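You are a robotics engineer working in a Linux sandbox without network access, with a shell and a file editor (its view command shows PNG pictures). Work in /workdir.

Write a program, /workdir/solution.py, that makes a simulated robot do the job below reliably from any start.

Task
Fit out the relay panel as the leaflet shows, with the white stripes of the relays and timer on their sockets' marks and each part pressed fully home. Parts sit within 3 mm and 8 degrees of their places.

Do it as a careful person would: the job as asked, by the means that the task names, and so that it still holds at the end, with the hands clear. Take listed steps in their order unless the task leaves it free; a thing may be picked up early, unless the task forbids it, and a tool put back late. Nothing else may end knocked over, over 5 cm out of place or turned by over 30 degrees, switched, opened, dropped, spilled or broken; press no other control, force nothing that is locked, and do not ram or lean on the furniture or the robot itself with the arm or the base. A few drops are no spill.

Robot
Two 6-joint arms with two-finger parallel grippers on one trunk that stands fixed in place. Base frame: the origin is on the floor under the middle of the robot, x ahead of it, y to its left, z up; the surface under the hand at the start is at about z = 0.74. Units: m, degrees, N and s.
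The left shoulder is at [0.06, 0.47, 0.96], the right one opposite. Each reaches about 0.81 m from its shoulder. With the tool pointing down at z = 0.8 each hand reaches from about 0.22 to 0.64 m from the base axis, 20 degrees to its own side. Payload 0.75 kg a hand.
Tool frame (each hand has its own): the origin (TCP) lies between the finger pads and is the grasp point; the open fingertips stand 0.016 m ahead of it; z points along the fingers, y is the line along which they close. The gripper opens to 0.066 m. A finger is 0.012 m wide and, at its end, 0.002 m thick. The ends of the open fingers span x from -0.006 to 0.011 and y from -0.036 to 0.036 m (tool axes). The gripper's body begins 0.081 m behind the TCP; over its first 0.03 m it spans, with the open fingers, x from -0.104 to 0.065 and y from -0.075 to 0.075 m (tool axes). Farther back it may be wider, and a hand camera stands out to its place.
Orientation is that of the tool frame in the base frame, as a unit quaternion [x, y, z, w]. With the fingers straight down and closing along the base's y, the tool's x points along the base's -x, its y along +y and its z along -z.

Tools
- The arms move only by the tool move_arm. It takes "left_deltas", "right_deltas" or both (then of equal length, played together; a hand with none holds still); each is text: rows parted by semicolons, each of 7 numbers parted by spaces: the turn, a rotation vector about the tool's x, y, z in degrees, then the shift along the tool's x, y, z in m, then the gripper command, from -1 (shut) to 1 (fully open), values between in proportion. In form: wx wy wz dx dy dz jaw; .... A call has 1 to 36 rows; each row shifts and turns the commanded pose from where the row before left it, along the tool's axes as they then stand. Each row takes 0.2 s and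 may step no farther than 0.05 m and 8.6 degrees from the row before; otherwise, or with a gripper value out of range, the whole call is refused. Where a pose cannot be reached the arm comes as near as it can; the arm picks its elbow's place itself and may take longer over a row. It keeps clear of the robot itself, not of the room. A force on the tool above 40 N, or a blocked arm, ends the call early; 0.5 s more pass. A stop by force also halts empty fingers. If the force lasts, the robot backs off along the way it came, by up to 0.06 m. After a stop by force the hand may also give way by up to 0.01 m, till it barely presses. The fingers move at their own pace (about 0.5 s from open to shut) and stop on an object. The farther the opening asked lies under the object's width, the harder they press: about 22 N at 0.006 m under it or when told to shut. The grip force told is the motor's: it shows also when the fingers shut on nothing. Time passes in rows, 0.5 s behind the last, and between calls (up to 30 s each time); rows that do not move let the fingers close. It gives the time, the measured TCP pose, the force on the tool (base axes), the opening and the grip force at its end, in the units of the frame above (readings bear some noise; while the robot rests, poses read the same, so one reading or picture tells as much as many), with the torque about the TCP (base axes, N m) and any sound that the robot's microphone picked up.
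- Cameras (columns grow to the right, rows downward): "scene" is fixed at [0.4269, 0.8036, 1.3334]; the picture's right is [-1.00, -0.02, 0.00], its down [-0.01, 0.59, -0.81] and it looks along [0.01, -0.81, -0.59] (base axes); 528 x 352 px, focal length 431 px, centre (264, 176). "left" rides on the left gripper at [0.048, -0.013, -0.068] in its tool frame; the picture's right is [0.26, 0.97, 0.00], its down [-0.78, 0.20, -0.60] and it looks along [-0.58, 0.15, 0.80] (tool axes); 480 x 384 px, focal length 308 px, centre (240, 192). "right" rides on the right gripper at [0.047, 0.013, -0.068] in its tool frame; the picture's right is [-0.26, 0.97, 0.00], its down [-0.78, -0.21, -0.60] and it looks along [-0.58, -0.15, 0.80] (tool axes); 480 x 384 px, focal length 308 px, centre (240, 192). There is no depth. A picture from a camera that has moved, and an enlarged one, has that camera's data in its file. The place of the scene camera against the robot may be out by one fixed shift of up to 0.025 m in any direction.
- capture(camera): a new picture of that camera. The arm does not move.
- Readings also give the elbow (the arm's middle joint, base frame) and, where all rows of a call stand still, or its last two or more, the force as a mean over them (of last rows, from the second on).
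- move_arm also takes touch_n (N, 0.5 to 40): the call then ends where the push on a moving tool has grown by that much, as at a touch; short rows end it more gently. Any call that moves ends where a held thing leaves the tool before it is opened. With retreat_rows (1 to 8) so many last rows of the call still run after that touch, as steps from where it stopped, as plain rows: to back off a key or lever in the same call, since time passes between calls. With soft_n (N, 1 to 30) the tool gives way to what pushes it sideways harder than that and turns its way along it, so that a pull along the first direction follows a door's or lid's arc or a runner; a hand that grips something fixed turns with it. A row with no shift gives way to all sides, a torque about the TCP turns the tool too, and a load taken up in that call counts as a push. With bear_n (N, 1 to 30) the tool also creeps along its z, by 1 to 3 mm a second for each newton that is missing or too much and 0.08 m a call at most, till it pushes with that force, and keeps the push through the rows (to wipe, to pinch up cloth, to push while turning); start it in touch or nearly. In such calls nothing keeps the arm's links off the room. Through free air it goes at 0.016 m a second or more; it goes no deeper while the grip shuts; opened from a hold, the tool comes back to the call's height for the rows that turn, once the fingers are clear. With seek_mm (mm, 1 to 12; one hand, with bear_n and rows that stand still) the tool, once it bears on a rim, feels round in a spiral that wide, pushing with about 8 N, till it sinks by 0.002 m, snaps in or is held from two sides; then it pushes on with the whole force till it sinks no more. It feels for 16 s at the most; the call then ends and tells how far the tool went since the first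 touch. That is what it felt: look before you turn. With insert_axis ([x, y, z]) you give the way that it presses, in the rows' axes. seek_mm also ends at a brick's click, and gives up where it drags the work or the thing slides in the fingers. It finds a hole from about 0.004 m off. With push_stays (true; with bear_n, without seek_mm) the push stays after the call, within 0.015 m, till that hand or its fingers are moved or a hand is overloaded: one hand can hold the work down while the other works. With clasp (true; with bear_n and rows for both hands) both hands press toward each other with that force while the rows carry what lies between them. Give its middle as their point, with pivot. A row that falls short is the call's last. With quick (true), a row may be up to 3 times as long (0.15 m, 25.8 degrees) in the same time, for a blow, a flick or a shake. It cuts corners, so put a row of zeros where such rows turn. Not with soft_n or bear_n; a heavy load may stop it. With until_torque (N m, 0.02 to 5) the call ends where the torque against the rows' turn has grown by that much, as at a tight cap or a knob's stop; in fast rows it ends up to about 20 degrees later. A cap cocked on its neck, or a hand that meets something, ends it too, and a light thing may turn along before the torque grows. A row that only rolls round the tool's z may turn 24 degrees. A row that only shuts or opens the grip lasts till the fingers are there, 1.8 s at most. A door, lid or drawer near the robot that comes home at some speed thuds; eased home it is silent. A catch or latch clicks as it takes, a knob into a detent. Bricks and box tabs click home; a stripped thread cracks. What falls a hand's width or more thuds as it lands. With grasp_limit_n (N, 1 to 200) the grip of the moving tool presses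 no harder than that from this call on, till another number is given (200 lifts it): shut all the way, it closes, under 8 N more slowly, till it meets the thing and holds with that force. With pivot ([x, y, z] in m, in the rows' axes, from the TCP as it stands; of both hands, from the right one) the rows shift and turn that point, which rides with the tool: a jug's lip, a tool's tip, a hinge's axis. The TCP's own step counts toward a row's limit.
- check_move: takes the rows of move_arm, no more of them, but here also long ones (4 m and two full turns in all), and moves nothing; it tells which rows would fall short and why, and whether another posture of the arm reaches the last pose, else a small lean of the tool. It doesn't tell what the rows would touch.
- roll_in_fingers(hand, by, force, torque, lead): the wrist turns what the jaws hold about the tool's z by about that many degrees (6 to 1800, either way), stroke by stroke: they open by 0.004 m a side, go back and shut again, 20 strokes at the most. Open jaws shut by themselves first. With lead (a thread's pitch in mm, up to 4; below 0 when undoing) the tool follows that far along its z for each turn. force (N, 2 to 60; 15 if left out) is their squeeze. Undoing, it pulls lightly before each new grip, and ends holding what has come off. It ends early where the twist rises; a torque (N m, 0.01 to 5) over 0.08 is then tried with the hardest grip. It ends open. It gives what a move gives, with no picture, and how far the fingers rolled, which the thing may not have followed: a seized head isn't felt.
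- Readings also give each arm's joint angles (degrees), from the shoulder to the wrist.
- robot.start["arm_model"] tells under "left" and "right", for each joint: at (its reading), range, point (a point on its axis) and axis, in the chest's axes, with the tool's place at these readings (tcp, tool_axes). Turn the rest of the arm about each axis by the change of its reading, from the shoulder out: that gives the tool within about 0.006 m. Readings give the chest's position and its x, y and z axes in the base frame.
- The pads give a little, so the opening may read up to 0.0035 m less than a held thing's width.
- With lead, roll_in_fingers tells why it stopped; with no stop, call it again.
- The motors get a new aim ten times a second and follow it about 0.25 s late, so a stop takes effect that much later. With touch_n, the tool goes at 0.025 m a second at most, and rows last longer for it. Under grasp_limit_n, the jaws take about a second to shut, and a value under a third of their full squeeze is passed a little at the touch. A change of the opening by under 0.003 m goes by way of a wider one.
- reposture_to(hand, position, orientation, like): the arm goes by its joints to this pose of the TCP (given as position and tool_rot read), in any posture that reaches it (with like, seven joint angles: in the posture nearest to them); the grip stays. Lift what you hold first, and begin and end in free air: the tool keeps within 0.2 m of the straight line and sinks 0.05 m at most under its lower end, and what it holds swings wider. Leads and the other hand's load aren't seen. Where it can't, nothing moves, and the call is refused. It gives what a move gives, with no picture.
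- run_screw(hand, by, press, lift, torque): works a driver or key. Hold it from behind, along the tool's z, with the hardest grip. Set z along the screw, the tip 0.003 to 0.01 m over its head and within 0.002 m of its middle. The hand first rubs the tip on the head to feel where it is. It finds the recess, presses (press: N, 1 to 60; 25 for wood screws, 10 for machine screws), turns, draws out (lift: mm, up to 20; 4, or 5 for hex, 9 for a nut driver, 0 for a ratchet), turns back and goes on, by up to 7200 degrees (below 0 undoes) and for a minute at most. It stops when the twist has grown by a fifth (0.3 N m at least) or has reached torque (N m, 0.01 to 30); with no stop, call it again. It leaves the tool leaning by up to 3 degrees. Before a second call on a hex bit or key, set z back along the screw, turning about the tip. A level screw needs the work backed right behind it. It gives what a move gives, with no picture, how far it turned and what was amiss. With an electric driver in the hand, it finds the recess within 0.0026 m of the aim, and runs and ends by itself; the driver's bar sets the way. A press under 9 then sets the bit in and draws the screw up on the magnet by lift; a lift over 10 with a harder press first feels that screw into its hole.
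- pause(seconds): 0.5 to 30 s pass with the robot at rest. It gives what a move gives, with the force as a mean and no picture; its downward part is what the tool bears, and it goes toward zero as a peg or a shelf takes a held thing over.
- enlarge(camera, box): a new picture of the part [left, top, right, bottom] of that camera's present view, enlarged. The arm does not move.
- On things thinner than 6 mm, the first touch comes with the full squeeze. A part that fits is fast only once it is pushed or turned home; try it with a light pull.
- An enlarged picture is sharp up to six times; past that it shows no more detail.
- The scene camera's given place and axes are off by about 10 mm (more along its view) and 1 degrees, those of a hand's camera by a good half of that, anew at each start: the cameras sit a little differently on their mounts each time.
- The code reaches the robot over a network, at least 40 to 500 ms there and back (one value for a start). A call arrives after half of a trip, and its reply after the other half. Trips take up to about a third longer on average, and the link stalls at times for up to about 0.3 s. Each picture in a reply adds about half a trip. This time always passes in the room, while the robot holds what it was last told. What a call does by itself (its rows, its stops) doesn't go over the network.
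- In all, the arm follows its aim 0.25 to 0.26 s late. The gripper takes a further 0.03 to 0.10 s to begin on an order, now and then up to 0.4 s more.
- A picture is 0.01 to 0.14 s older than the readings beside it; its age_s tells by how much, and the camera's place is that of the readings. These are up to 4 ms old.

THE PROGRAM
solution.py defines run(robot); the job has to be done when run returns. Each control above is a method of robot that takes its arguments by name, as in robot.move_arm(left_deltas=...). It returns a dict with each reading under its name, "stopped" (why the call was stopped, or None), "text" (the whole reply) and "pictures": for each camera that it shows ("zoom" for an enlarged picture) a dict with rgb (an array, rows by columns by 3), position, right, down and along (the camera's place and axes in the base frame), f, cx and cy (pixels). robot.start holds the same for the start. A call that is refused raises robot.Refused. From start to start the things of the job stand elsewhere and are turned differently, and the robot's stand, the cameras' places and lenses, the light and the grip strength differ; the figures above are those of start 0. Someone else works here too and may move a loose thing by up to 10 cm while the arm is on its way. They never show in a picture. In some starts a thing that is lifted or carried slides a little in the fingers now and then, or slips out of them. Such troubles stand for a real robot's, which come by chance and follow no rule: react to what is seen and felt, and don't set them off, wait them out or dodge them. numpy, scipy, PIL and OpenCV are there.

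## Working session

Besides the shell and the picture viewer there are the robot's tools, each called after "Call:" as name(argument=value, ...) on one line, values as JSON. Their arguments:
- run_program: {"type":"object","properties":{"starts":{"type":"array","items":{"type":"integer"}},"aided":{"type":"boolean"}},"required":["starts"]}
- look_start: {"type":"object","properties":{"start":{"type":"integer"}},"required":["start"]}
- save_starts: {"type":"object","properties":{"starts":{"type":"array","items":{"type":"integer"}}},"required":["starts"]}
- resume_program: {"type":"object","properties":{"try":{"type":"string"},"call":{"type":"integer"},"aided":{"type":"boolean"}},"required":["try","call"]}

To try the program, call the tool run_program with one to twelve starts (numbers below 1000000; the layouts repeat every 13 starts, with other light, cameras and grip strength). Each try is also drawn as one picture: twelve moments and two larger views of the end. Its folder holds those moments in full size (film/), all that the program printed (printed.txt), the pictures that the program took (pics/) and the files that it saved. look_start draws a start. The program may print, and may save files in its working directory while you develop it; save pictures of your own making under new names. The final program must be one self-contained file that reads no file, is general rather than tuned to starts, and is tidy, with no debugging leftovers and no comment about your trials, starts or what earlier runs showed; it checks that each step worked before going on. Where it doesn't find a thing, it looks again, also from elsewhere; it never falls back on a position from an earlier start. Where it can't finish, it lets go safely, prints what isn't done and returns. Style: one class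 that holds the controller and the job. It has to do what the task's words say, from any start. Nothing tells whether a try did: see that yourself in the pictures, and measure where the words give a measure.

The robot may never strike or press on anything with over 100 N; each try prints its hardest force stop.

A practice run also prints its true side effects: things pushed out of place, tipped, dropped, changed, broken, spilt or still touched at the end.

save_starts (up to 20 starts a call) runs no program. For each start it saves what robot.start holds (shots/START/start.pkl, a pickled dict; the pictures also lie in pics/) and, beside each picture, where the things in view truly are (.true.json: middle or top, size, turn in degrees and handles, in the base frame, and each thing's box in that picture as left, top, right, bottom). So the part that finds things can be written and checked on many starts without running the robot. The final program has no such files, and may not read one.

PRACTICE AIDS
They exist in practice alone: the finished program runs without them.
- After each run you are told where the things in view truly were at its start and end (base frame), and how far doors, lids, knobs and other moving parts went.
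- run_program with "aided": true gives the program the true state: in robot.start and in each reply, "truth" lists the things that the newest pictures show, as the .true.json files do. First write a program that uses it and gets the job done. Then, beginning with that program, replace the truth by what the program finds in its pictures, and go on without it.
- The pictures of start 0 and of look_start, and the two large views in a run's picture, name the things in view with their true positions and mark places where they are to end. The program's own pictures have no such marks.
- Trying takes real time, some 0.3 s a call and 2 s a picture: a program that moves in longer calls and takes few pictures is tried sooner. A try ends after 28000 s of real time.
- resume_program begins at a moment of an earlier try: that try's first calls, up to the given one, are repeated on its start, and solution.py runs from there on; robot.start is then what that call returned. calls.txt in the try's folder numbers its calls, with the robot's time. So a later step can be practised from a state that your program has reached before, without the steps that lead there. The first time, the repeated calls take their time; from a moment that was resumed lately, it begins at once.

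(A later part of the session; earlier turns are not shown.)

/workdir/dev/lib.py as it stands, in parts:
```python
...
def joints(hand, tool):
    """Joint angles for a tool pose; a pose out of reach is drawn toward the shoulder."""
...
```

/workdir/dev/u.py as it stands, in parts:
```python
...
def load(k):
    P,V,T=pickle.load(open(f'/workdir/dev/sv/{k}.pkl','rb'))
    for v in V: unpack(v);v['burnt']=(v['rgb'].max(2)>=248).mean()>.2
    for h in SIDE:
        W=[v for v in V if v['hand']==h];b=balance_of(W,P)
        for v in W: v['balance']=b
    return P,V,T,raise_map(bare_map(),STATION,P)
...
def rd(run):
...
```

Call:
run_program(starts=[65,66,68,69,71,72], aided=true)

```text
start 65: the program ran to its end; ended at 1879 s after 954 calls; force stops 0; side effects: none; picture: runs/027_start65/film.png
truly, at the start (base frame, m): blue topped relay middle [0.428, 0.023, 0.772], turned 10.0 degrees; orange relay middle [0.369, 0.105, 0.772], turned 87.0 degrees; blue topped relay middle [0.312, 0.234, 0.772], turned 125.0 degrees; grey timer middle [0.49, 0.203, 0.766], turned 158.0 degrees; green fuse middle [0.485, -0.093, 0.747], turned -71.0 degrees; green fuse middle [0.72, -0.18, 0.747], turned -171.0 degrees; red fuse middle [0.615, -0.135, 0.747], turned 81.0 degrees; clear fuse cover middle [0.542, -0.196, 0.758], turned 25.0 degrees; clear fuse cover middle [0.573, -0.296, 0.758], turned -160.0 degrees; clear fuse cover middle [0.278, -0.045, 0.758], turned -16.0 degrees; red link plug middle [0.292, 0.153, 0.759], turned 100.0 degrees; yellow link plug middle [0.412, -0.032, 0.759], turned 93.0 degrees; blue link plug middle [0.614, 0.399, 0.759], turned -160.0 degrees; black link plug middle [0.674, 0.131, 0.759], turned -94.0 degrees
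truly, at the end (base frame, m): blue topped relay middle [0.58, 0.029, 0.784], turned -90.0 degrees; orange relay middle [0.58, 0.092, 0.785], turned -90.0 degrees; blue topped relay middle [0.581, 0.153, 0.785], turned -90.0 degrees; grey timer middle [0.58, -0.033, 0.786], turned -90.0 degrees; green fuse middle [0.489, 0.162, 0.77], turned 90.0 degrees; green fuse middle [0.489, 0.122, 0.77], turned -90.0 degrees; red fuse middle [0.489, 0.082, 0.77], turned -90.0 degrees; clear fuse cover middle [0.488, 0.082, 0.776], turned -90.0 degrees; clear fuse cover middle [0.488, 0.122, 0.776], turned -91.0 degrees; clear fuse cover middle [0.488, 0.162, 0.776], turned 90.0 degrees; red link plug middle [0.512, 0.025, 0.771], turned -90.0 degrees; yellow link plug middle [0.512, -0.036, 0.771], turned 90.0 degrees; blue link plug middle [0.468, 0.024, 0.771], turned -90.0 degrees; black link plug middle [0.468, -0.036, 0.771], turned 90.0 degrees; grey arc cover middle [0.5, -0.52, 0.83], turned -90.0 degrees; red armature middle [0.5, -0.52, 0.812], turned -90.0 degrees
All parts are fitted.

start 66: the program ran to its end; ended at 1816 s after 823 calls; force stops 0; side effects: none; picture: runs/027_start66/film.png
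truly, at the start (base frame, m): blue topped relay middle [0.389, -0.057, 0.756], turned -107.0 degrees; orange relay middle [0.371, 0.242, 0.756], turned 68.0 degrees; blue topped relay middle [0.421, -0.001, 0.772], turned -119.0 degrees; grey timer middle [0.529, 0.112, 0.774], turned 81.0 degrees; green fuse middle [0.448, -0.204, 0.747], turned 103.0 degrees; green fuse middle [0.375, -0.405, 0.747], turned -42.0 degrees; red fuse middle [0.568, -0.445, 0.747], turned 127.0 degrees; clear fuse cover middle [0.556, -0.215, 0.758], turned 99.0 degrees; clear fuse cover middle [0.616, -0.342, 0.758], turned -151.0 degrees; clear fuse cover middle [0.315, -0.221, 0.758], turned 65.0 degrees; red link plug middle [0.666, -0.128, 0.759], turned 76.0 degrees; yellow link plug middle [0.636, 0.098, 0.746], turned 119.0 degrees; blue link plug middle [0.682, 0.188, 0.759], turned 68.0 degrees; black link plug middle [0.429, 0.046, 0.751], turned 179.0 degrees; new blue coil middle [0.485, -0.46, 0.753], turned -82.0 degrees
truly, at the end (base frame, m): blue topped relay middle [0.58, -0.071, 0.784], turned -90.0 degrees; orange relay middle [0.58, -0.009, 0.785], turned -90.0 degrees; blue topped relay middle [0.58, 0.054, 0.785], turned -90.0 degrees; grey timer middle [0.58, -0.133, 0.787], turned -90.0 degrees; green fuse middle [0.489, 0.022, 0.77], turned -90.0 degrees; green fuse middle [0.489, 0.062, 0.77], turned 90.0 degrees; red fuse middle [0.489, -0.018, 0.77], turned -90.0 degrees; clear fuse cover middle [0.488, 0.062, 0.776], turned 90.0 degrees; clear fuse cover middle [0.488, -0.018, 0.776], turned -91.0 degrees; clear fuse cover middle [0.488, 0.022, 0.776], turned -90.0 degrees; red link plug middle [0.512, -0.076, 0.771], turned 90.0 degrees; yellow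 link plug middle [0.512, -0.136, 0.771], turned -90.0 degrees; blue link plug middle [0.468, -0.076, 0.771], turned 90.0 degrees; black link plug middle [0.468, -0.136, 0.771], turned -90.0 degrees; grey arc cover middle [0.5, -0.62, 0.83], turned -90.0 degrees; red armature middle [0.5, -0.62, 0.812], turned -90.0 degrees
yellow plug: the jaws didn't shut on the part as they should
yellow plug: the part isn't where it was
grey relay: the part isn't where it was
All parts are fitted.

start 68: the program ran to its end; ended at 1680 s after 804 calls; force stops 0; side effects: none; picture: runs/027_start68/film.png
truly, at the start (base frame, m): blue topped relay middle [0.296, 0.331, 0.756], turned 136.0 degrees; orange relay middle [0.679, 0.34, 0.772], turned 41.0 degrees; blue topped relay middle [0.397, 0.281, 0.756], turned 57.0 degrees; grey timer middle [0.475, 0.213, 0.768], turned 90.0 degrees; green fuse middle [0.354, 0.038, 0.747], turned 82.0 degrees; green fuse middle [0.387, 0.117, 0.747], turned 51.0 degrees; red fuse middle [0.377, -0.042, 0.747], turned 172.0 degrees; clear fuse cover middle [0.543, -0.098, 0.758], turned -87.0 degrees; clear fuse cover middle [0.296, -0.13, 0.758], turned 164.0 degrees; clear fuse cover middle [0.407, -0.3, 0.758], turned 10.0 degrees; red link plug middle [0.541, 0.206, 0.759], turned 118.0 degrees; yellow link plug middle [0.66, 0.125, 0.759], turned -67.0 degrees; blue link plug middle [0.692, 0.398, 0.759], turned 175.0 degrees; black link plug middle [0.3, 0.162, 0.759], turned 163.0 degrees
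truly, at the end (base frame, m): blue topped relay middle [0.58, 0.029, 0.784], turned -90.0 degrees; orange relay middle [0.58, 0.091, 0.785], turned -90.0 degrees; blue topped relay middle [0.58, 0.153, 0.784], turned -90.0 degrees; grey timer middle [0.58, -0.033, 0.786], turned -90.0 degrees; green fuse middle [0.489, 0.122, 0.77], turned -89.0 degrees; green fuse middle [0.489, 0.162, 0.77], turned 90.0 degrees; red fuse middle [0.489, 0.082, 0.77], turned -90.0 degrees; clear fuse cover middle [0.488, 0.082, 0.776], turned -90.0 degrees; clear fuse cover middle [0.488, 0.162, 0.776], turned -90.0 degrees; clear fuse cover middle [0.488, 0.122, 0.776], turned -90.0 degrees; red link plug middle [0.512, 0.024, 0.771], turned 90.0 degrees; yellow link plug middle [0.512, -0.035, 0.771], turned -90.0 degrees; blue link plug middle [0.468, 0.024, 0.771], turned 90.0 degrees; black link plug middle [0.468, -0.036, 0.771], turned -90.0 degrees; grey arc cover middle [0.5, -0.52, 0.83], turned -90.0 degrees; red armature middle [0.5, -0.52, 0.812], turned -90.0 degrees
green fuse: the jaws didn't shut on the part as they should
All parts are fitted.

start 69: the program ran to its end; ended at 1827 s after 817 calls; force stops 0; side effects: none; picture: runs/027_start69/film.png
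truly, at the start (base frame, m): blue topped relay middle [0.386, 0.117, 0.756], turned -84.0 degrees; orange relay middle [0.32, 0.308, 0.772], turned 23.0 degrees; blue topped relay middle [0.633, -0.003, 0.772], turned -141.0 degrees; grey timer middle [0.348, 0.241, 0.774], turned -122.0 degrees; green fuse middle [0.569, -0.213, 0.747], turned 149.0 degrees; green fuse middle [0.556, -0.106, 0.747], turned 62.0 degrees; red fuse middle [0.309, -0.12, 0.747], turned -169.0 degrees; clear fuse cover middle [0.307, -0.199, 0.758], turned -36.0 degrees; clear fuse cover middle [0.412, -0.296, 0.758], turned -145.0 degrees; clear fuse cover middle [0.338, 0.004, 0.758], turned -18.0 degrees; red link plug middle [0.416, 0.376, 0.759], turned 128.0 degrees; yellow link plug middle [0.714, 0.348, 0.759], turned -159.0 degrees; blue link plug middle [0.659, 0.174, 0.759], turned -141.0 degrees; black link plug middle [0.659, 0.308, 0.746], turned -35.0 degrees; blue work shirt middle [0.516, 0.623, 0.784], its own corners (two of the hem, then the upper outer ends) [[0.423, 0.615, 0.744], [0.527, 0.642, 0.742], [0.436, 0.494, 0.752], [0.448, 0.682, 0.741]], the middle of its top edge [0.627, 0.591, 0.744], 12% lying open
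truly, at the end (base frame, m): blue topped relay middle [0.58, 0.154, 0.785], turned -90.0 degrees; orange relay middle [0.58, 0.091, 0.784], turned -90.0 degrees; blue topped relay middle [0.58, 0.029, 0.784], turned -90.0 degrees; grey timer middle [0.58, -0.033, 0.787], turned -90.0 degrees; green fuse middle [0.489, 0.162, 0.77], turned 90.0 degrees; green fuse middle [0.489, 0.122, 0.77], turned -90.0 degrees; red fuse middle [0.489, 0.082, 0.77], turned -90.0 degrees; clear fuse cover middle [0.488, 0.082, 0.776], turned -90.0 degrees; clear fuse cover middle [0.488, 0.122, 0.776], turned 90.0 degrees; clear fuse cover middle [0.488, 0.162, 0.776], turned -90.0 degrees; red link plug middle [0.512, 0.024, 0.771], turned -90.0 degrees; yellow link plug middle [0.512, -0.035, 0.771], turned 90.0 degrees; blue link plug middle [0.468, 0.024, 0.771], turned -90.0 degrees; black link plug middle [0.468, -0.036, 0.771], turned -90.0 degrees; grey arc cover middle [0.5, -0.52, 0.83], turned -90.0 degrees; red armature middle [0.5, -0.52, 0.812], turned -90.0 degrees
grey cover: the jaws didn't shut on the part as they should
All parts are fitted.

start 71: the program ran to its end; ended at 1937 s after 889 calls; force stops 0; side effects: none; picture: runs/027_start71/film.png
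truly, at the start (base frame, m): blue topped relay middle [0.321, 0.126, 0.772], turned 102.0 degrees; orange relay middle [0.661, 0.422, 0.772], turned -33.0 degrees; blue topped relay middle [0.588, 0.105, 0.772], turned 58.0 degrees; grey timer middle [0.628, 0.178, 0.756], turned 75.0 degrees; green fuse middle [0.346, -0.219, 0.747], turned 62.0 degrees; green fuse middle [0.328, 0.019, 0.747], turned 2.0 degrees; red fuse middle [0.451, 0.102, 0.755], turned 87.0 degrees; clear fuse cover middle [0.288, -0.037, 0.758], turned 79.0 degrees; clear fuse cover middle [0.526, -0.168, 0.758], turned 23.0 degrees; clear fuse cover middle [0.61, -0.056, 0.758], turned -160.0 degrees; red link plug middle [0.757, 0.284, 0.759], turned -22.0 degrees; yellow link plug middle [0.38, 0.146, 0.759], turned 158.0 degrees; blue link plug middle [0.336, 0.241, 0.759], turned -22.0 degrees; black link plug middle [0.386, 0.246, 0.759], turned 60.0 degrees; blue work shirt middle [0.467, 0.673, 0.784], its own corners (two of the hem, then the upper outer ends) [[0.373, 0.665, 0.744], [0.477, 0.692, 0.742], [0.386, 0.544, 0.752], [0.398, 0.732, 0.741]], the middle of its top edge [0.577, 0.641, 0.744], 12% lying open; new blue coil middle [0.435, -0.31, 0.753], turned -82.0 degrees
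truly, at the end (base frame, m): blue topped relay middle [0.53, 0.204, 0.785], turned -90.0 degrees; orange relay middle [0.53, 0.141, 0.784], turned -90.0 degrees; blue topped relay middle [0.53, 0.079, 0.785], turned -90.0 degrees; grey timer middle [0.53, 0.017, 0.787], turned -90.0 degrees; green fuse middle [0.439, 0.172, 0.77], turned 90.0 degrees; clear fuse cover middle [0.438, 0.212, 0.776], turned -90.0 degrees; clear fuse cover middle [0.438, 0.172, 0.776], turned 91.0 degrees; clear fuse cover middle [0.438, 0.132, 0.776], turned -90.0 degrees; red link plug middle [0.462, 0.074, 0.771], turned -90.0 degrees; yellow link plug middle [0.462, 0.014, 0.771], turned 90.0 degrees; blue link plug middle [0.418, 0.074, 0.771], turned 90.0 degrees; black link plug middle [0.418, 0.014, 0.771], turned 90.0 degrees; grey arc cover middle [0.45, -0.47, 0.83], turned -90.0 degrees; white coil retainer middle [0.45, -0.47, 0.79], turned -90.0 degrees; burnt coil middle [0.45, -0.47, 0.773], turned -90.0 degrees; blue work shirt middle [0.467, 0.673, 0.784], its own corners (two of the hem, then the upper outer ends) [[0.373, 0.665, 0.744], [0.477, 0.692, 0.742], [0.386, 0.544, 0.752], [0.398, 0.732, 0.741]], the middle of its top edge [0.577, 0.641, 0.744], 12% lying open
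red plug: the arm fell short
grey relay: the part isn't where it was
All parts are fitted.

start 72: the program ran to its end; ended at 1910 s after 821 calls; force stops 0; side effects: none; picture: runs/027_start72/film.png
truly, at the start (base frame, m): blue topped relay middle [0.63, 0.146, 0.772], turned 98.0 degrees; orange relay middle [0.619, -0.057, 0.772], turned 84.0 degrees; blue topped relay middle [0.632, 0.073, 0.772], turned 16.0 degrees; grey timer middle [0.547, -0.06, 0.77], turned -160.0 degrees; green fuse middle [0.353, -0.236, 0.747], turned -3.0 degrees; green fuse middle [0.459, -0.538, 0.747], turned 13.0 degrees; red fuse middle [0.624, -0.114, 0.747], turned 53.0 degrees; clear fuse cover middle [0.302, -0.468, 0.758], turned 80.0 degrees; clear fuse cover middle [0.53, -0.51, 0.758], turned 143.0 degrees; clear fuse cover middle [0.615, -0.354, 0.758], turned -166.0 degrees; red link plug middle [0.347, -0.069, 0.759], turned -86.0 degrees; yellow link plug middle [0.539, -0.372, 0.759], turned -26.0 degrees; blue link plug middle [0.309, 0.071, 0.759], turned -177.0 degrees; black link plug middle [0.492, 0.127, 0.759], turned 67.0 degrees; blue work shirt middle [0.467, 0.373, 0.784], its own corners (two of the hem, then the upper outer ends) [[0.373, 0.365, 0.744], [0.477, 0.392, 0.742], [0.386, 0.244, 0.752], [0.398, 0.432, 0.741]], the middle of its top edge [0.577, 0.341, 0.744], 12% lying open
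truly, at the end (base frame, m): blue topped relay middle [0.53, -0.097, 0.785], turned -90.0 degrees; orange relay middle [0.53, -0.159, 0.784], turned -90.0 degrees; blue topped relay middle [0.53, -0.221, 0.784], turned -90.0 degrees; grey timer middle [0.53, -0.283, 0.786], turned -90.0 degrees; green fuse middle [0.439, -0.128, 0.77], turned 90.0 degrees; green fuse middle [0.439, -0.088, 0.77], turned -90.0 degrees; red fuse middle [0.439, -0.168, 0.77], turned -90.0 degrees; clear fuse cover middle [0.438, -0.128, 0.776], turned -90.0 degrees; clear fuse cover middle [0.438, -0.088, 0.776], turned -90.0 degrees; clear fuse cover middle [0.438, -0.168, 0.776], turned -90.0 degrees; red link plug middle [0.462, -0.226, 0.77], turned -90.0 degrees; yellow link plug middle [0.462, -0.286, 0.77], turned -90.0 degrees; blue link plug middle [0.418, -0.226, 0.771], turned -90.0 degrees; black link plug middle [0.418, -0.286, 0.771], turned 90.0 degrees; blue work shirt middle [0.467, 0.373, 0.784], its own corners (two of the hem, then the upper outer ends) [[0.373, 0.365, 0.744], [0.477, 0.392, 0.742], [0.386, 0.244, 0.752], [0.398, 0.432, 0.741]], the middle of its top edge [0.577, 0.341, 0.744], 12% lying open; new blue coil middle [0.435, -0.61, 0.753], turned -82.0 degrees
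black plug: the arm fell short
orange relay: the arm fell short
All parts are fitted.
```

```bash
cd /workdir; mkdir -p keep && cp -r src keep/src027; cat > dev/sm.sh <<'E'
#!/bin/bash
# short summary of runs
for r in "$@"; do grep -e "====" -e MISHAP -e STOPPED -e END -e "File " -e " seek " -e "off seat" -e "set down" -e "heard [^s]" -e " drag " /workdir/runs/$r/log.txt | python3 -c "
import sys,re
o='## $r:'
for l in sys.stdin:
    w=l.split()
    if '====' in l: o+=' | %s %s%s %s%s'%(w[0],w[3][:3],w[4][0].upper(),w[6][0],w[5].split('.')[0])
    elif ' seek ' in l: o+=' '+w[2][0]
    elif 'off seat' in l: o+=' h%.1f'%float(w[4])+('' if w[6]=='True' else '?')
    elif 'set down' in l: o+=' dn'
    else: o+=' <'+re.sub('stopped in |hand out of reach, approached as far as the arm can: ','',l.strip())[:75]+'>'
print(o)"; done
E
dev/sm.sh 027_start{65,66,68,69,71,72}
```

```text
## 027_start65: | 371 greR l6 dn | 432 greF r4 dn | 477 greF l0 T h-0.1 | 539 greF r6 dn | 594 greF l0 T h0.1 | 647 redF r4 dn | 696 redF l0 T h0.2 | 742 greC l0 T h0.4 | 804 greC r3 dn | 852 greC l0 T h0.5 | 912 greC r3 dn | 969 greC l0 T h0.6 | 1030 redP l1 F h0.4 | 1094 yelP r0 F h0.1 | 1153 bluP l0 F F F | 1321 bluP l1 T h0.6 | 1390 blaP l7 F | 1456 blaP l1 T h0.3 | 1533 bluR l0 T h-0.0 | 1603 oraR l1 F h0.6 | 1671 bluR l5 F | 1729 bluR l2 T h-0.3 | 1803 greR r1 F h-0.6 <1879 END cpu 134 real 1920 home 14>
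## 027_start66: | 399 greF r2 T h-0.1 | 466 greF r2 T h0.2 | 518 redF r0 T h0.1 | 574 greC r2 T h0.4 | 629 greC r1 T h0.4 | 676 greC r0 T h0.2 | 726 redP r3 T h0.1 | 792 yelP Ninf <792 drag left [627.5 100.5 768.3] [669.5 149.5 768.3]> | 832 yelP l14 <856 MISHAP the jaws didn't shut on the part as they should> | 875 yelP l15 dn | 939 yelP r1 <948 MISHAP the part isn't where it was> | 962 yelP r4 T h0.2 | 1038 bluP l6 dn | 1095 bluP r0 T h0.0 | 1168 blaP l9 dn | 1217 blaP r1 T h0.8 | 1287 bluR l1 F h-0.1 | 1372 oraR l6 dn | 1422 oraR r2 F h-0.2 | 1498 bluR l7 dn | 1561 bluR r1 T h-0.6 | 1660 greR l6 <1669 MISHAP the part isn't where it was> | 1683 greR l6 dn | 1740 greR r0 F h-0.2 <1816 END cpu 146 real 1850 home 14>
## 027_start68: | 439 greF l0 T h0.0 | 495 greF l0 <506 MISHAP the jaws didn't shut on the part as they should> | 569 greF l0 T h0.1 | 627 redF l0 T h0.1 | 688 greC l0 T h0.3 | 744 greC r3 dn | 811 greC l0 T <842 heard pop> h0.3 | 858 greC r2 T h0.3 | 920 redP l0 F h0.1 | 994 yelP l2 F h0.2 | 1062 bluP l0 T h0.0 | 1134 blaP l0 T h0.1 | 1202 bluR l5 dn | 1250 bluR l1 F h-0.5 | 1329 oraR l1 F h-0.3 | 1397 bluR l7 dn | 1444 bluR l3 F h-0.2 | 1527 greR l7 dn | 1581 greR r1 T h-0.4 <1680 END cpu 159 real 1768 home 14>
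## 027_start69: | 418 greF r4 dn | 485 greF l0 T h-0.2 | 537 greF r4 dn | 599 greF l0 T h-0.1 | 652 redF l0 T h-0.1 | 713 greC l0 T h0.3 | 764 greC r3 dn | 823 greC l0 <840 MISHAP the jaws didn't shut on the part as they should> | 857 greC l0 T h0.4 | 921 greC r2 T h0.6 | 979 redP l0 T h0.1 | 1051 yelP l1 F h0.1 | 1138 bluP l1 T h0.7 | 1210 blaP l10 dn | 1257 blaP r1 F h0.6 | 1335 bluR l1 T h-0.2 | 1426 oraR l0 T h-0.2 | 1512 bluR r10 dn | 1582 bluR l1 T h-0.6 | 1674 greR l7 dn | 1738 greR r1 T h-0.4 <1827 END cpu 153 real 1875 home 14>
## 027_start71: | 426 greF l0 T h-0.3 | 492 greF r3 dn | 552 greF l0 T h-0.0 | 615 redF l5 dn | 662 redF l0 T h-0.1 | 737 greC l0 T h0.3 | 792 greC r3 dn | 840 greC l0 T h0.5 | 896 greC r3 F h0.2 | 976 redP l7 <988 STOPPED None ['left row 1 (row 1: joint 2 at its end (1 is at the shoul> <988 MISHAP the arm fell short> | 1002 redP l9 F | 1078 redP l0 T h0.2 | 1152 yelP l1 T h-0.0 | 1225 bluP l0 T h0.2 | 1289 blaP l0 T h0.7 | 1347 bluR l0 T h0.3 | 1430 oraR l0 T h-0.4 | 1507 bluR l4 F | 1583 bluR l0 F h-0.0 | 1647 greR l11 dn | 1708 greR l6 <1714 MISHAP the part isn't where it was> | 1781 greR l6 F | 1861 greR l1 F h-0.3 <1937 END cpu 156 real 1913 home 14>
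## 027_start72: | 364 greF r0 T h-0.1 | 432 greF r0 T h0.0 | 491 redF r2 T h0.1 | 557 greC r0 T h0.3 | 624 greC r0 T h0.4 | 688 greC r0 T h0.2 | 749 redP r0 T h-0.0 | 814 yelP r0 T h0.1 | 878 bluP r0 T h0.2 | 951 blaP r2 <962 STOPPED None ['right row 1 (row 1: joint 2 at its end (1 is at the shou> <962 MISHAP the arm fell short> | 990 blaP l5 dn | 1054 blaP r5 dn | 1108 blaP r1 T h-0.1 | 1174 greR r8 F | 1248 bluR l5 F | 1334 bluR r0 F h0.1 | 1415 oraR r9 <1437 STOPPED None ['right row 1 (row 1: joint 2 at its end (1 is at the sho> <1437 MISHAP the arm fell short> | 1460 oraR r9 F | 1545 oraR r1 T h-0.7 | 1636 bluR l6 F | 1711 bluR r0 F h1.0? h-0.5 | 1828 greR r0 T h-0.2 <1910 END cpu 140 real 1880 home 14>
```

```bash
cd /workdir && f(){ echo "## $1"; grep -v -e aligned -e " push " -e "stop stopped" runs/$1/log.txt | awk -v a=$2 -v b=$3 '$1>=a && $1<=b' | cut -c1-${4:-150}; }; f 027_start65 1153 1322 | grep -v -e settle -e dest; f 027_start66 792 963 | grep -v -e settle -e dest; f 027_start66 1660 1690| grep -v settle; f 027_start68 835 845; f 027_start69 823 845; f 027_start71 1700 1790; grep STOPPED runs/027_start7[12]/log.txt | cut -c1-220
```

```text
## 027_start65
1153 in seat [147, 148] yelP g 0.95 o 0.81 moved [0.3 0.1 0.1] 179 err [-0.7 -0.2 -1.1] tilt 0 0 yaw 90.00 -90 
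1153 off seat 0.31 0.13 0.33 True
1153 ==== MOVE blue plug 0.99 left [621.7 394.5 759. ] call 560 cpu 96 real 1285
1158 hover [149] bluP g 1.13 o 0.79 moved [-0.1 -1. 1.3] 0 err [ 3.3 -0.9 1.4] tilt 0 0 yaw -160.00 19 
1166 shut 29.80 31.00 [ 0.4 -1.3 0.9] 32.80
1182 measure [150, 151] bluP g 1.13 o 0.75 moved [ 0.7 -0.6 -0.1] 1 err [ 0.2 -0. -0.8] tilt 1 1 yaw -90.00 -89 
1186 measure [152, 153] bluP g 1.13 o 0.64 moved [ 0.3 0.3 -0.5] 4 err [-0.2 0.6 -0.4] tilt 1 4 yaw -91.00 -89 
1191 pre [-1.2 -2.2 14.7 -0.1 -1.2 0.2]
1201 seek False [-1.5 0.3 6.3 -2.3 -2.9 1.2]
1201 measure [154, 155] bluP g 1.13 o 0.47 moved [-1.2 -1.4 -1.6] 26 err [-1.1 -1.5 -2.6] tilt 7 23 yaw -90.00 -90 
1214 measure [156, 157] bluP g 1.13 o 0.75 moved [1. 0.6 1.4] 27 err [ 1.7 -1. -0.5] tilt 30 26 yaw -179.00 179 
1229 measure [158, 159] bluP g 1.13 o 0.74 moved [0.7 0. 0.2] 3 err [ 0.2 0.3 -0.8] tilt 3 3 yaw -89.00 -89 
1232 measure [160, 161] bluP g 1.13 o 0.65 moved [-0. 0. -0.2] 5 err [-0.6 -0.2 -0.8] tilt 1 5 yaw -90.00 -88 
1235 pre [-0.2 0.3 17.2 -0.5 -1.2 -0.3]
1242 seek False [-0.6 -0.1 5.7 -1.1 -1.1 2. ]
1242 measure [162, 163] bluP g 1.13 o 0.46 moved [-3.5 -1.3 8.7] 20 err [-3.3 -0.9 8.1] tilt 5 19 yaw -90.00 -82 
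1258 measure [164, 165] bluP g 1.13 o 0.74 moved [ 6. -2.5 -6.4] 21 err [-1.3 1. -0.1] tilt 25 19 yaw -128.00 -128 
1262 measure [166, 167] bluP g 1.13 o 0.69 moved [0.7 0.5 0.1] 2 err [-0.9 1.7 -0.1] tilt 4 2 yaw -150.00 -151 
1274 measure [168, 169] bluP g 1.13 o 0.63 moved [-1.8 2. -0.9] 2 err [2.3 0.2 0.3] tilt 2 2 yaw -179.00 -179 
1278 measure [170, 171] bluP g 1.13 o 0.73 moved [ 0.5 -0.9 -0.6] 4 err [ 2.7 -0.9 -0.3] tilt 4 4 yaw -180.00 179 
1281 pre [-0.6 -0.3 17.7 -0.4 1.4 -0.1]
1300 stop None []
1300 seek False [-0.7 -1.3 1.2 1. 0.3 1.7]
1300 measure [172, 173] bluP g 1.13 o 0.57 moved [0.2 0.7 0.8] 5 err [ 2. -0.2 -0.5] tilt 1 4 yaw -178.00 178 
1321 inspect [174, 175] bluP g 0.95 o 0.77 moved [ 0.4 -0.6 -0.2] 5 err [ 3.4 -0.8 0.3] tilt 0 0 yaw -178.00 -178 
1321 ==== MOVE blue plug 1.09 left [615.7 361.6 762.3] call 642 cpu 103 real 1484
## 027_start66
792 in seat [103, 104] redP g 1.02 o 0.80 moved [ 0.5 -0. 0.4] 179 err [-0.1 0.2 -1.2] tilt 0 0 yaw 90.00 -90 
792 off seat 0.12 0.09 0.65 True
792 ==== MOVE yellow plug inf None [639.4 99. 745.6] call 333 cpu 91 real 909
792 drag left [627.5 100.5 768.3] [669.5 149.5 768.3]
806 stop None []
806 dragged [-2.9 -8.1 2.6] [-8.4, 4.9, 3.9]
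810 stop None []
810 dragged [-0.1 -0.6 2.1] [-6.2, 2.1, 3.7]
814 stop None []
814 dragged [ -4.2 -14.3 1.6] [6.9, -5.9, 5.6]
832 inspect [106, 107] yelP g 1.24 o 0.80 moved [ 0.1 6.3 -1.6] 1 err [ 1.7 -1.3 -2. ] tilt 90 90 yaw 118.00 -61 
832 ==== MOVE yellow plug 14.55 left [676.9 139.2 744. ] call 351 cpu 95 real 946
845 hover [108] yelP g 1.24 o 0.73 moved [0.3 0.5 1.1] 0 err [ 2. -0.8 -0.9] tilt 90 90 yaw 118.00 -61 
856 shut 37.10 31.00 [-1.4 0.8 1.1] 33.00
856 MISHAP the jaws didn't shut on the part as they should
875 inspect [109, 110] yelP g 1.17 o 0.80 moved [0.2 5.6 0.1] 4 err [ 0.9 -0.8 -1.9] tilt 90 90 yaw 114.00 -65 
875 ==== MOVE yellow plug 15.07 left [677.1 144.8 744.1] call 369 cpu 98 real 985
888 hover [111] yelP g 1.17 o 0.74 moved [ 0.4 -0.6 0.8] 0 err [ 1.3 -1.3 -1.2] tilt 90 90 yaw 114.00 -65 
895 shut 29.90 31.00 [-0.1 -0.1 -0.1] 33.30
907 measure [112, 113] yelP g 1.17 o 0.66 moved [ 7.8 -0.3 0.5] 0 err [ 3.2 -2.4 1. ] tilt 89 89 yaw 93.00 -89 
916 set down 0.91
939 inspect [114, 115] yelP g 1.19 o 0.80 moved [-2.9 1.3 -1.5] 2 err [-0.7 -1.6 0. ] tilt 90 89 yaw 92.00 -87 
939 ==== MOVE yellow plug 1.85 right [328.4 30.9 746. ] call 397 cpu 100 real 1050
948 hover [116] yelP g 1.19 o 0.53 moved [-0.2 0.8 -1.5] 0 err [-1. -0.8 -1.4] tilt 90 89 yaw 92.00 -87 
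948 MISHAP the part isn't where it was
962 inspect [117, 118] yelP g 1.10 o 0.77 moved [-0.2 0.6 0.5] 0 err [-0.9 -1. 0.5] tilt 90 89 yaw 92.00 -87 
962 ==== MOVE yellow plug 4.54 right [328.3 31.5 746.5] call 406 cpu 102 real 1073
## 027_start66
1660 in seat [183, 184] bluR g 1.02 o 0.84 moved [-0.2 0.3 -0.6] 0 err [-0.5 -0.1 -0.1] tilt 0 0 yaw -90.00 -89 [ 2.3 -0.9 -0.6 -0.6]
1660 off seat 0.23 -0.55 0.25 True
1660 ==== MOVE grey relay 6.13 left [532.9 113.5 773.5] call 747 cpu 137 real 1738
1669 hover [185] greR g 1.25 o 0.38 moved [ 1.6 3.8 -1.1] 0 err [ 1.4 -0.3 4.4] tilt 64 0 yaw 90.00 80 [ 2.6 -1.6 -1.6 -1.3]
1669 MISHAP the part isn't where it was
1683 inspect [186, 187] greR g 1.09 o 0.76 moved [ 1.4 4.3 -6.1] 65 err [ 1.2 0.2 -0.6] tilt 64 65 yaw 90.00 89 [ 0.5 -0.3 -0.3 -1. ]
1683 ==== MOVE grey relay 6.68 left [534.3 117.8 767.4] call 755 cpu 141 real 1754
## 027_start68
836 settle [-0.1 -1.6 0. ] 3.68 [ 0.4 -0.2 0.2]
837 settle [-0.4 -0.3 0. ] -0.02 [ 0.4 -0.2 0.2]
837 measure [111, 112] greC g 1.12 o 0.72 moved [0.4 0.4 0.1] 0 err [-0.4 -1. -0.2] tilt 0 0 yaw -90.00 -89 
837 settle [-0.1 0.2 0. ] 0.06 [-0.1 -0.1 0.1]
837 pre [-0.1 0.2 27.1 0.1 -0.1 -0.1]
837 heard snap
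841 seek True [ 0.2 -0.2 0.6 0.2 0.1 -0.2]
842 heard pop
## 027_start69
823 inspect [100, 101] greC g 1.22 o 0.79 moved [-0. -0.3 -0.4] 0 err [ 0.4 -3. -0.2] tilt 0 0 yaw 119.00 119 
823 ==== MOVE grey cover 0.02 left [350.7 14.6 757.8] call 324 cpu 106 real 944
830 hover [102] greC g 1.22 o 0.78 moved [0.3 0.4 0.5] 0 err [ 0.7 -2.5 0.3] tilt 0 0 yaw 119.00 119 
833 settle [-1.6 0.2 -0. ] 1.88 [ 0. 0.2 -0.2]
834 settle [-1.5 0.3 -0. ] -0.00 [ 0. 0.1 -0.2]
837 settle [-1.8 1.2 -0. ] -0.28 [-0.6 0.2 0.1]
838 settle [-0.5 0.6 -0. ] -1.58 [-0.4 0.1 -0.1]
840 shut 26.80 12.00 [-0.4 0.4 1.6] 29.20
840 MISHAP the jaws didn't shut on the part as they should
## 027_start71
1704 more [ 0.1 -0. -0.6 -1.4]
1708 more [-0.1 -1. -1.3 -0.2]
1708 ==== MOVE grey relay 6.01 left [324.2 72.2 756.9] call 790 cpu 139 real 1747
1714 hover [197] greR g 1.04 o 0.08 moved [-1.2 0.4 0.2] 0 err [ 65.6 -25.8 1.1] tilt 90 89 yaw 150.00 149 [-0.1 -1. -1.3 -0.2]
1714 MISHAP the part isn't where it was
1731 inspect [198, 199] greR g 0.03 o 0.30 moved [-26.4 12.2 -3.2] 89 err [ 40.4 -14. -2.3] tilt 90 90 yaw 150.00 -120 [ 0. -0.3 -0.6 -0.4]
1768 pass False 8 ['greyrelay']
1781 inspect [205, 206] greR g 0.92 o 0.78 moved [0.5 0.4 1. ] 0 err [1. 2. 0.6] tilt 90 89 yaw 150.00 149 [ 0.2 -0.4 -1.6 -0.9]
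1781 pass True 3 []
1781 pass False 16 []
1781 pass True 6 []
1781 ==== MOVE grey relay 6.02 left [258.3 100.4 756.6] call 815 cpu 150 real 1796
runs/027_start71/log.txt:988 STOPPED None ['left hand out of reach, approached as far as the arm can: row 1 (row 1: joint 2 at its end (1 is at the shoulder); short by 0.004 m and 0.0 degrees)']
runs/027_start72/log.txt:962 STOPPED None ['right hand out of reach, approached as far as the arm can: row 1 (row 1: joint 2 at its end (1 is at the shoulder); short by 0.005 m and 0.0 degrees)']
runs/027_start72/log.txt:1437 STOPPED None ['right hand out of reach, approached as far as the arm can: row 1 (row 1: joint 2 at its end (1 is at the shoulder); short by 0.006 m and 0.0 degrees)']
```

```bash
cd /workdir/dev && cat > t_mv.py <<'E'
from u import *
for r,t in zip(sys.argv[1::2],sys.argv[2::2]):
  D=rd(r)
  for h,o,r,T,f,tm,op in D['move']:
    if -5<tm-float(t)<2: print(h,tm,len(o),joints(h,o[-1]).round(),joints(h,r).round(),f)
E
python3 t_mv.py 027_start71 988 027_start72 962 027_start72 1437; python3 -c "
import pickle;s=pickle.load(open('/workdir/shots/0/start.pkl','rb'));m=s['arm_model']['left'];print([(j['at'],j['range']) for j in m['joints']] if 'joints' in m else m)"
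```

```text
left 983.6 8 [-14.  68.  34.  -8.  39.  15.] [-14.  68.  35.  -8.  39.  15.] [1.6, 0.4, 1.5]
left 984.7 3 [-14.  68.  33.  -7.  39.  14.] [-14.  68.  34.  -7.  39.  14.] [-2.3, 0.3, 2.6]
left 986.4 6 [-14.  70.  33.  -8.  37.  15.] [-14.  70.  34.  -7.  37.  14.] [-7.0, 2.1, 1.6]
left 987.5 3 [-14.  71.  31.  -7.  38.  14.] [-14.  71.  34.  -7.  37.  14.] [-10.2, 2.6, 2.7]
left 988.4 3 [-14.  72.  29.  -7.  39.  14.] [-14.  71.  34.  -7.  37.  14.] [-7.7, 1.5, 1.5]
left 989.9 4 [-14.  71.  34.  -7.  37.  14.] [-14.  70.  34.  -8.  37.  15.] [-3.5, 1.5, 2.0]
right 958.0 8 [ 51.  68.  37.  23.  31. -31.] [ 51.  68.  38.  23.  31. -31.] [-5.0, -4.4, 2.4]
right 959.2 3 [ 51.  68.  35.  23.  32. -30.] [ 51.  69.  36.  23.  32. -30.] [-7.9, -9.1, 2.6]
right 961.1 6 [ 51.  71.  34.  24.  31. -31.] [ 51.  70.  36.  24.  30. -32.] [1.9, 2.1, 1.2]
right 962.1 3 [ 51.  71.  34.  24.  31. -31.] [ 51.  70.  36.  24.  30. -32.] [2.0, 0.9, 1.2]
right 963.5 4 [ 51.  70.  36.  24.  30. -32.] [ 51.  70.  36.  24.  30. -32.] [-3.4, -3.3, 1.9]
right 1434.6 8 [ 24.  70.  34.  62.  59. -88.] [ 24.  70.  35.  62.  59. -88.] [-6.0, -3.1, 2.6]
right 1435.8 3 [ 24.  71.  32.  62.  60. -87.] [ 24.  71.  35.  62.  59. -88.] [-10.9, -4.2, 2.3]
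right 1436.9 6 [ 24.  74.  30.  62.  59. -88.] [ 24.  71.  34.  62.  59. -88.] [-9.0, -4.7, 2.3]
right 1438.9 4 [ 24.  71.  34.  62.  59. -88.] [ 24.  71.  34.  62.  59. -88.] [-0.7, -0.5, 1.0]
{'at': [24.28, 12.43, 0.0, 86.28, -0.04, 82.2, 24.09], 'range': [[-175.0, 175.0], [-104.0, 70.0], [0.0, 0.0], [2.0, 178.0], [-175.0, 175.0], [-105.0, 126.0], [-175.0, 175.0]], 'point': [[0.06, 0.47, -0.0481], [0.06, 0.47, 0.0], [0.06, 0.47, 0.0], [0.1719, 0.4195, 0.2802], [0.3521, 0.3382, 0.2499], [0.4422, 0.2976, 0.2348], [0.4407, 0.2983, 0.13]], 'axis': [[0.0, 0.0, -1.0], [0.4112, 0.9115, 0.0], [0.0, 0.0, 0.0], [0.4112, 0.9115, 0.0], [-0.901, 0.4065, 0.1513], [0.4113, 0.9115, 0.0006], [0.0141, -0.007, 0.9999]], 'slides': [False, False, False, False, False, False, False], 'tcp': [0.4394, 0.299, 0.035], 'tool_axes': [[-0.9999, 0.0025, 0.0133], [0.0026, 1.0, 0.007], [-0.0133, 0.007, -0.9999]]}
```

```bash
cd /workdir && wc -l src/*.py && ls dev keep
```

```text
   199 src/a_geom.py
   133 src/b_models.py
   231 src/c_vision.py
   182 src/d_arm.py
   298 src/e_find.py
    96 src/e_plan.py
   263 src/f_grasp.py
   644 src/g_control.py
  2046 total
dev:
__pycache__
build.py
carve.py
edge0.py
fitfinger.py
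fitfinger2.py
fitpanel.py
fitparts.py
fitstation.py
g_old.py
kfit.py
kfit2.py
kin.py
lg.sh
lib.py
mk_survey.py
mk_sv.py
mkresume.py
mont.py
ortho.py
panel.pkl
pu.py
rep.py
sfm.pkl
sfm.py
sfm2.pkl
sm.sh
surv.py
surv2.py
sv
t_a.py
t_b.py
t_cal.py
t_clut.py
t_exam.py
t_find.py
t_id.py
t_mv.py
t_ortho.py
t_panel.py
t_plan.py
t_raw.py
t_sag.py
t_seat.py
t_show.py
t_tmp.py
t_views.py
t_votes.py
u.py
x_base.py
x_close.py
x_drag.py
x_fine.py
x_ins.py
x_state.py
x_survey.py
x_tmp.py

keep:
src027
```

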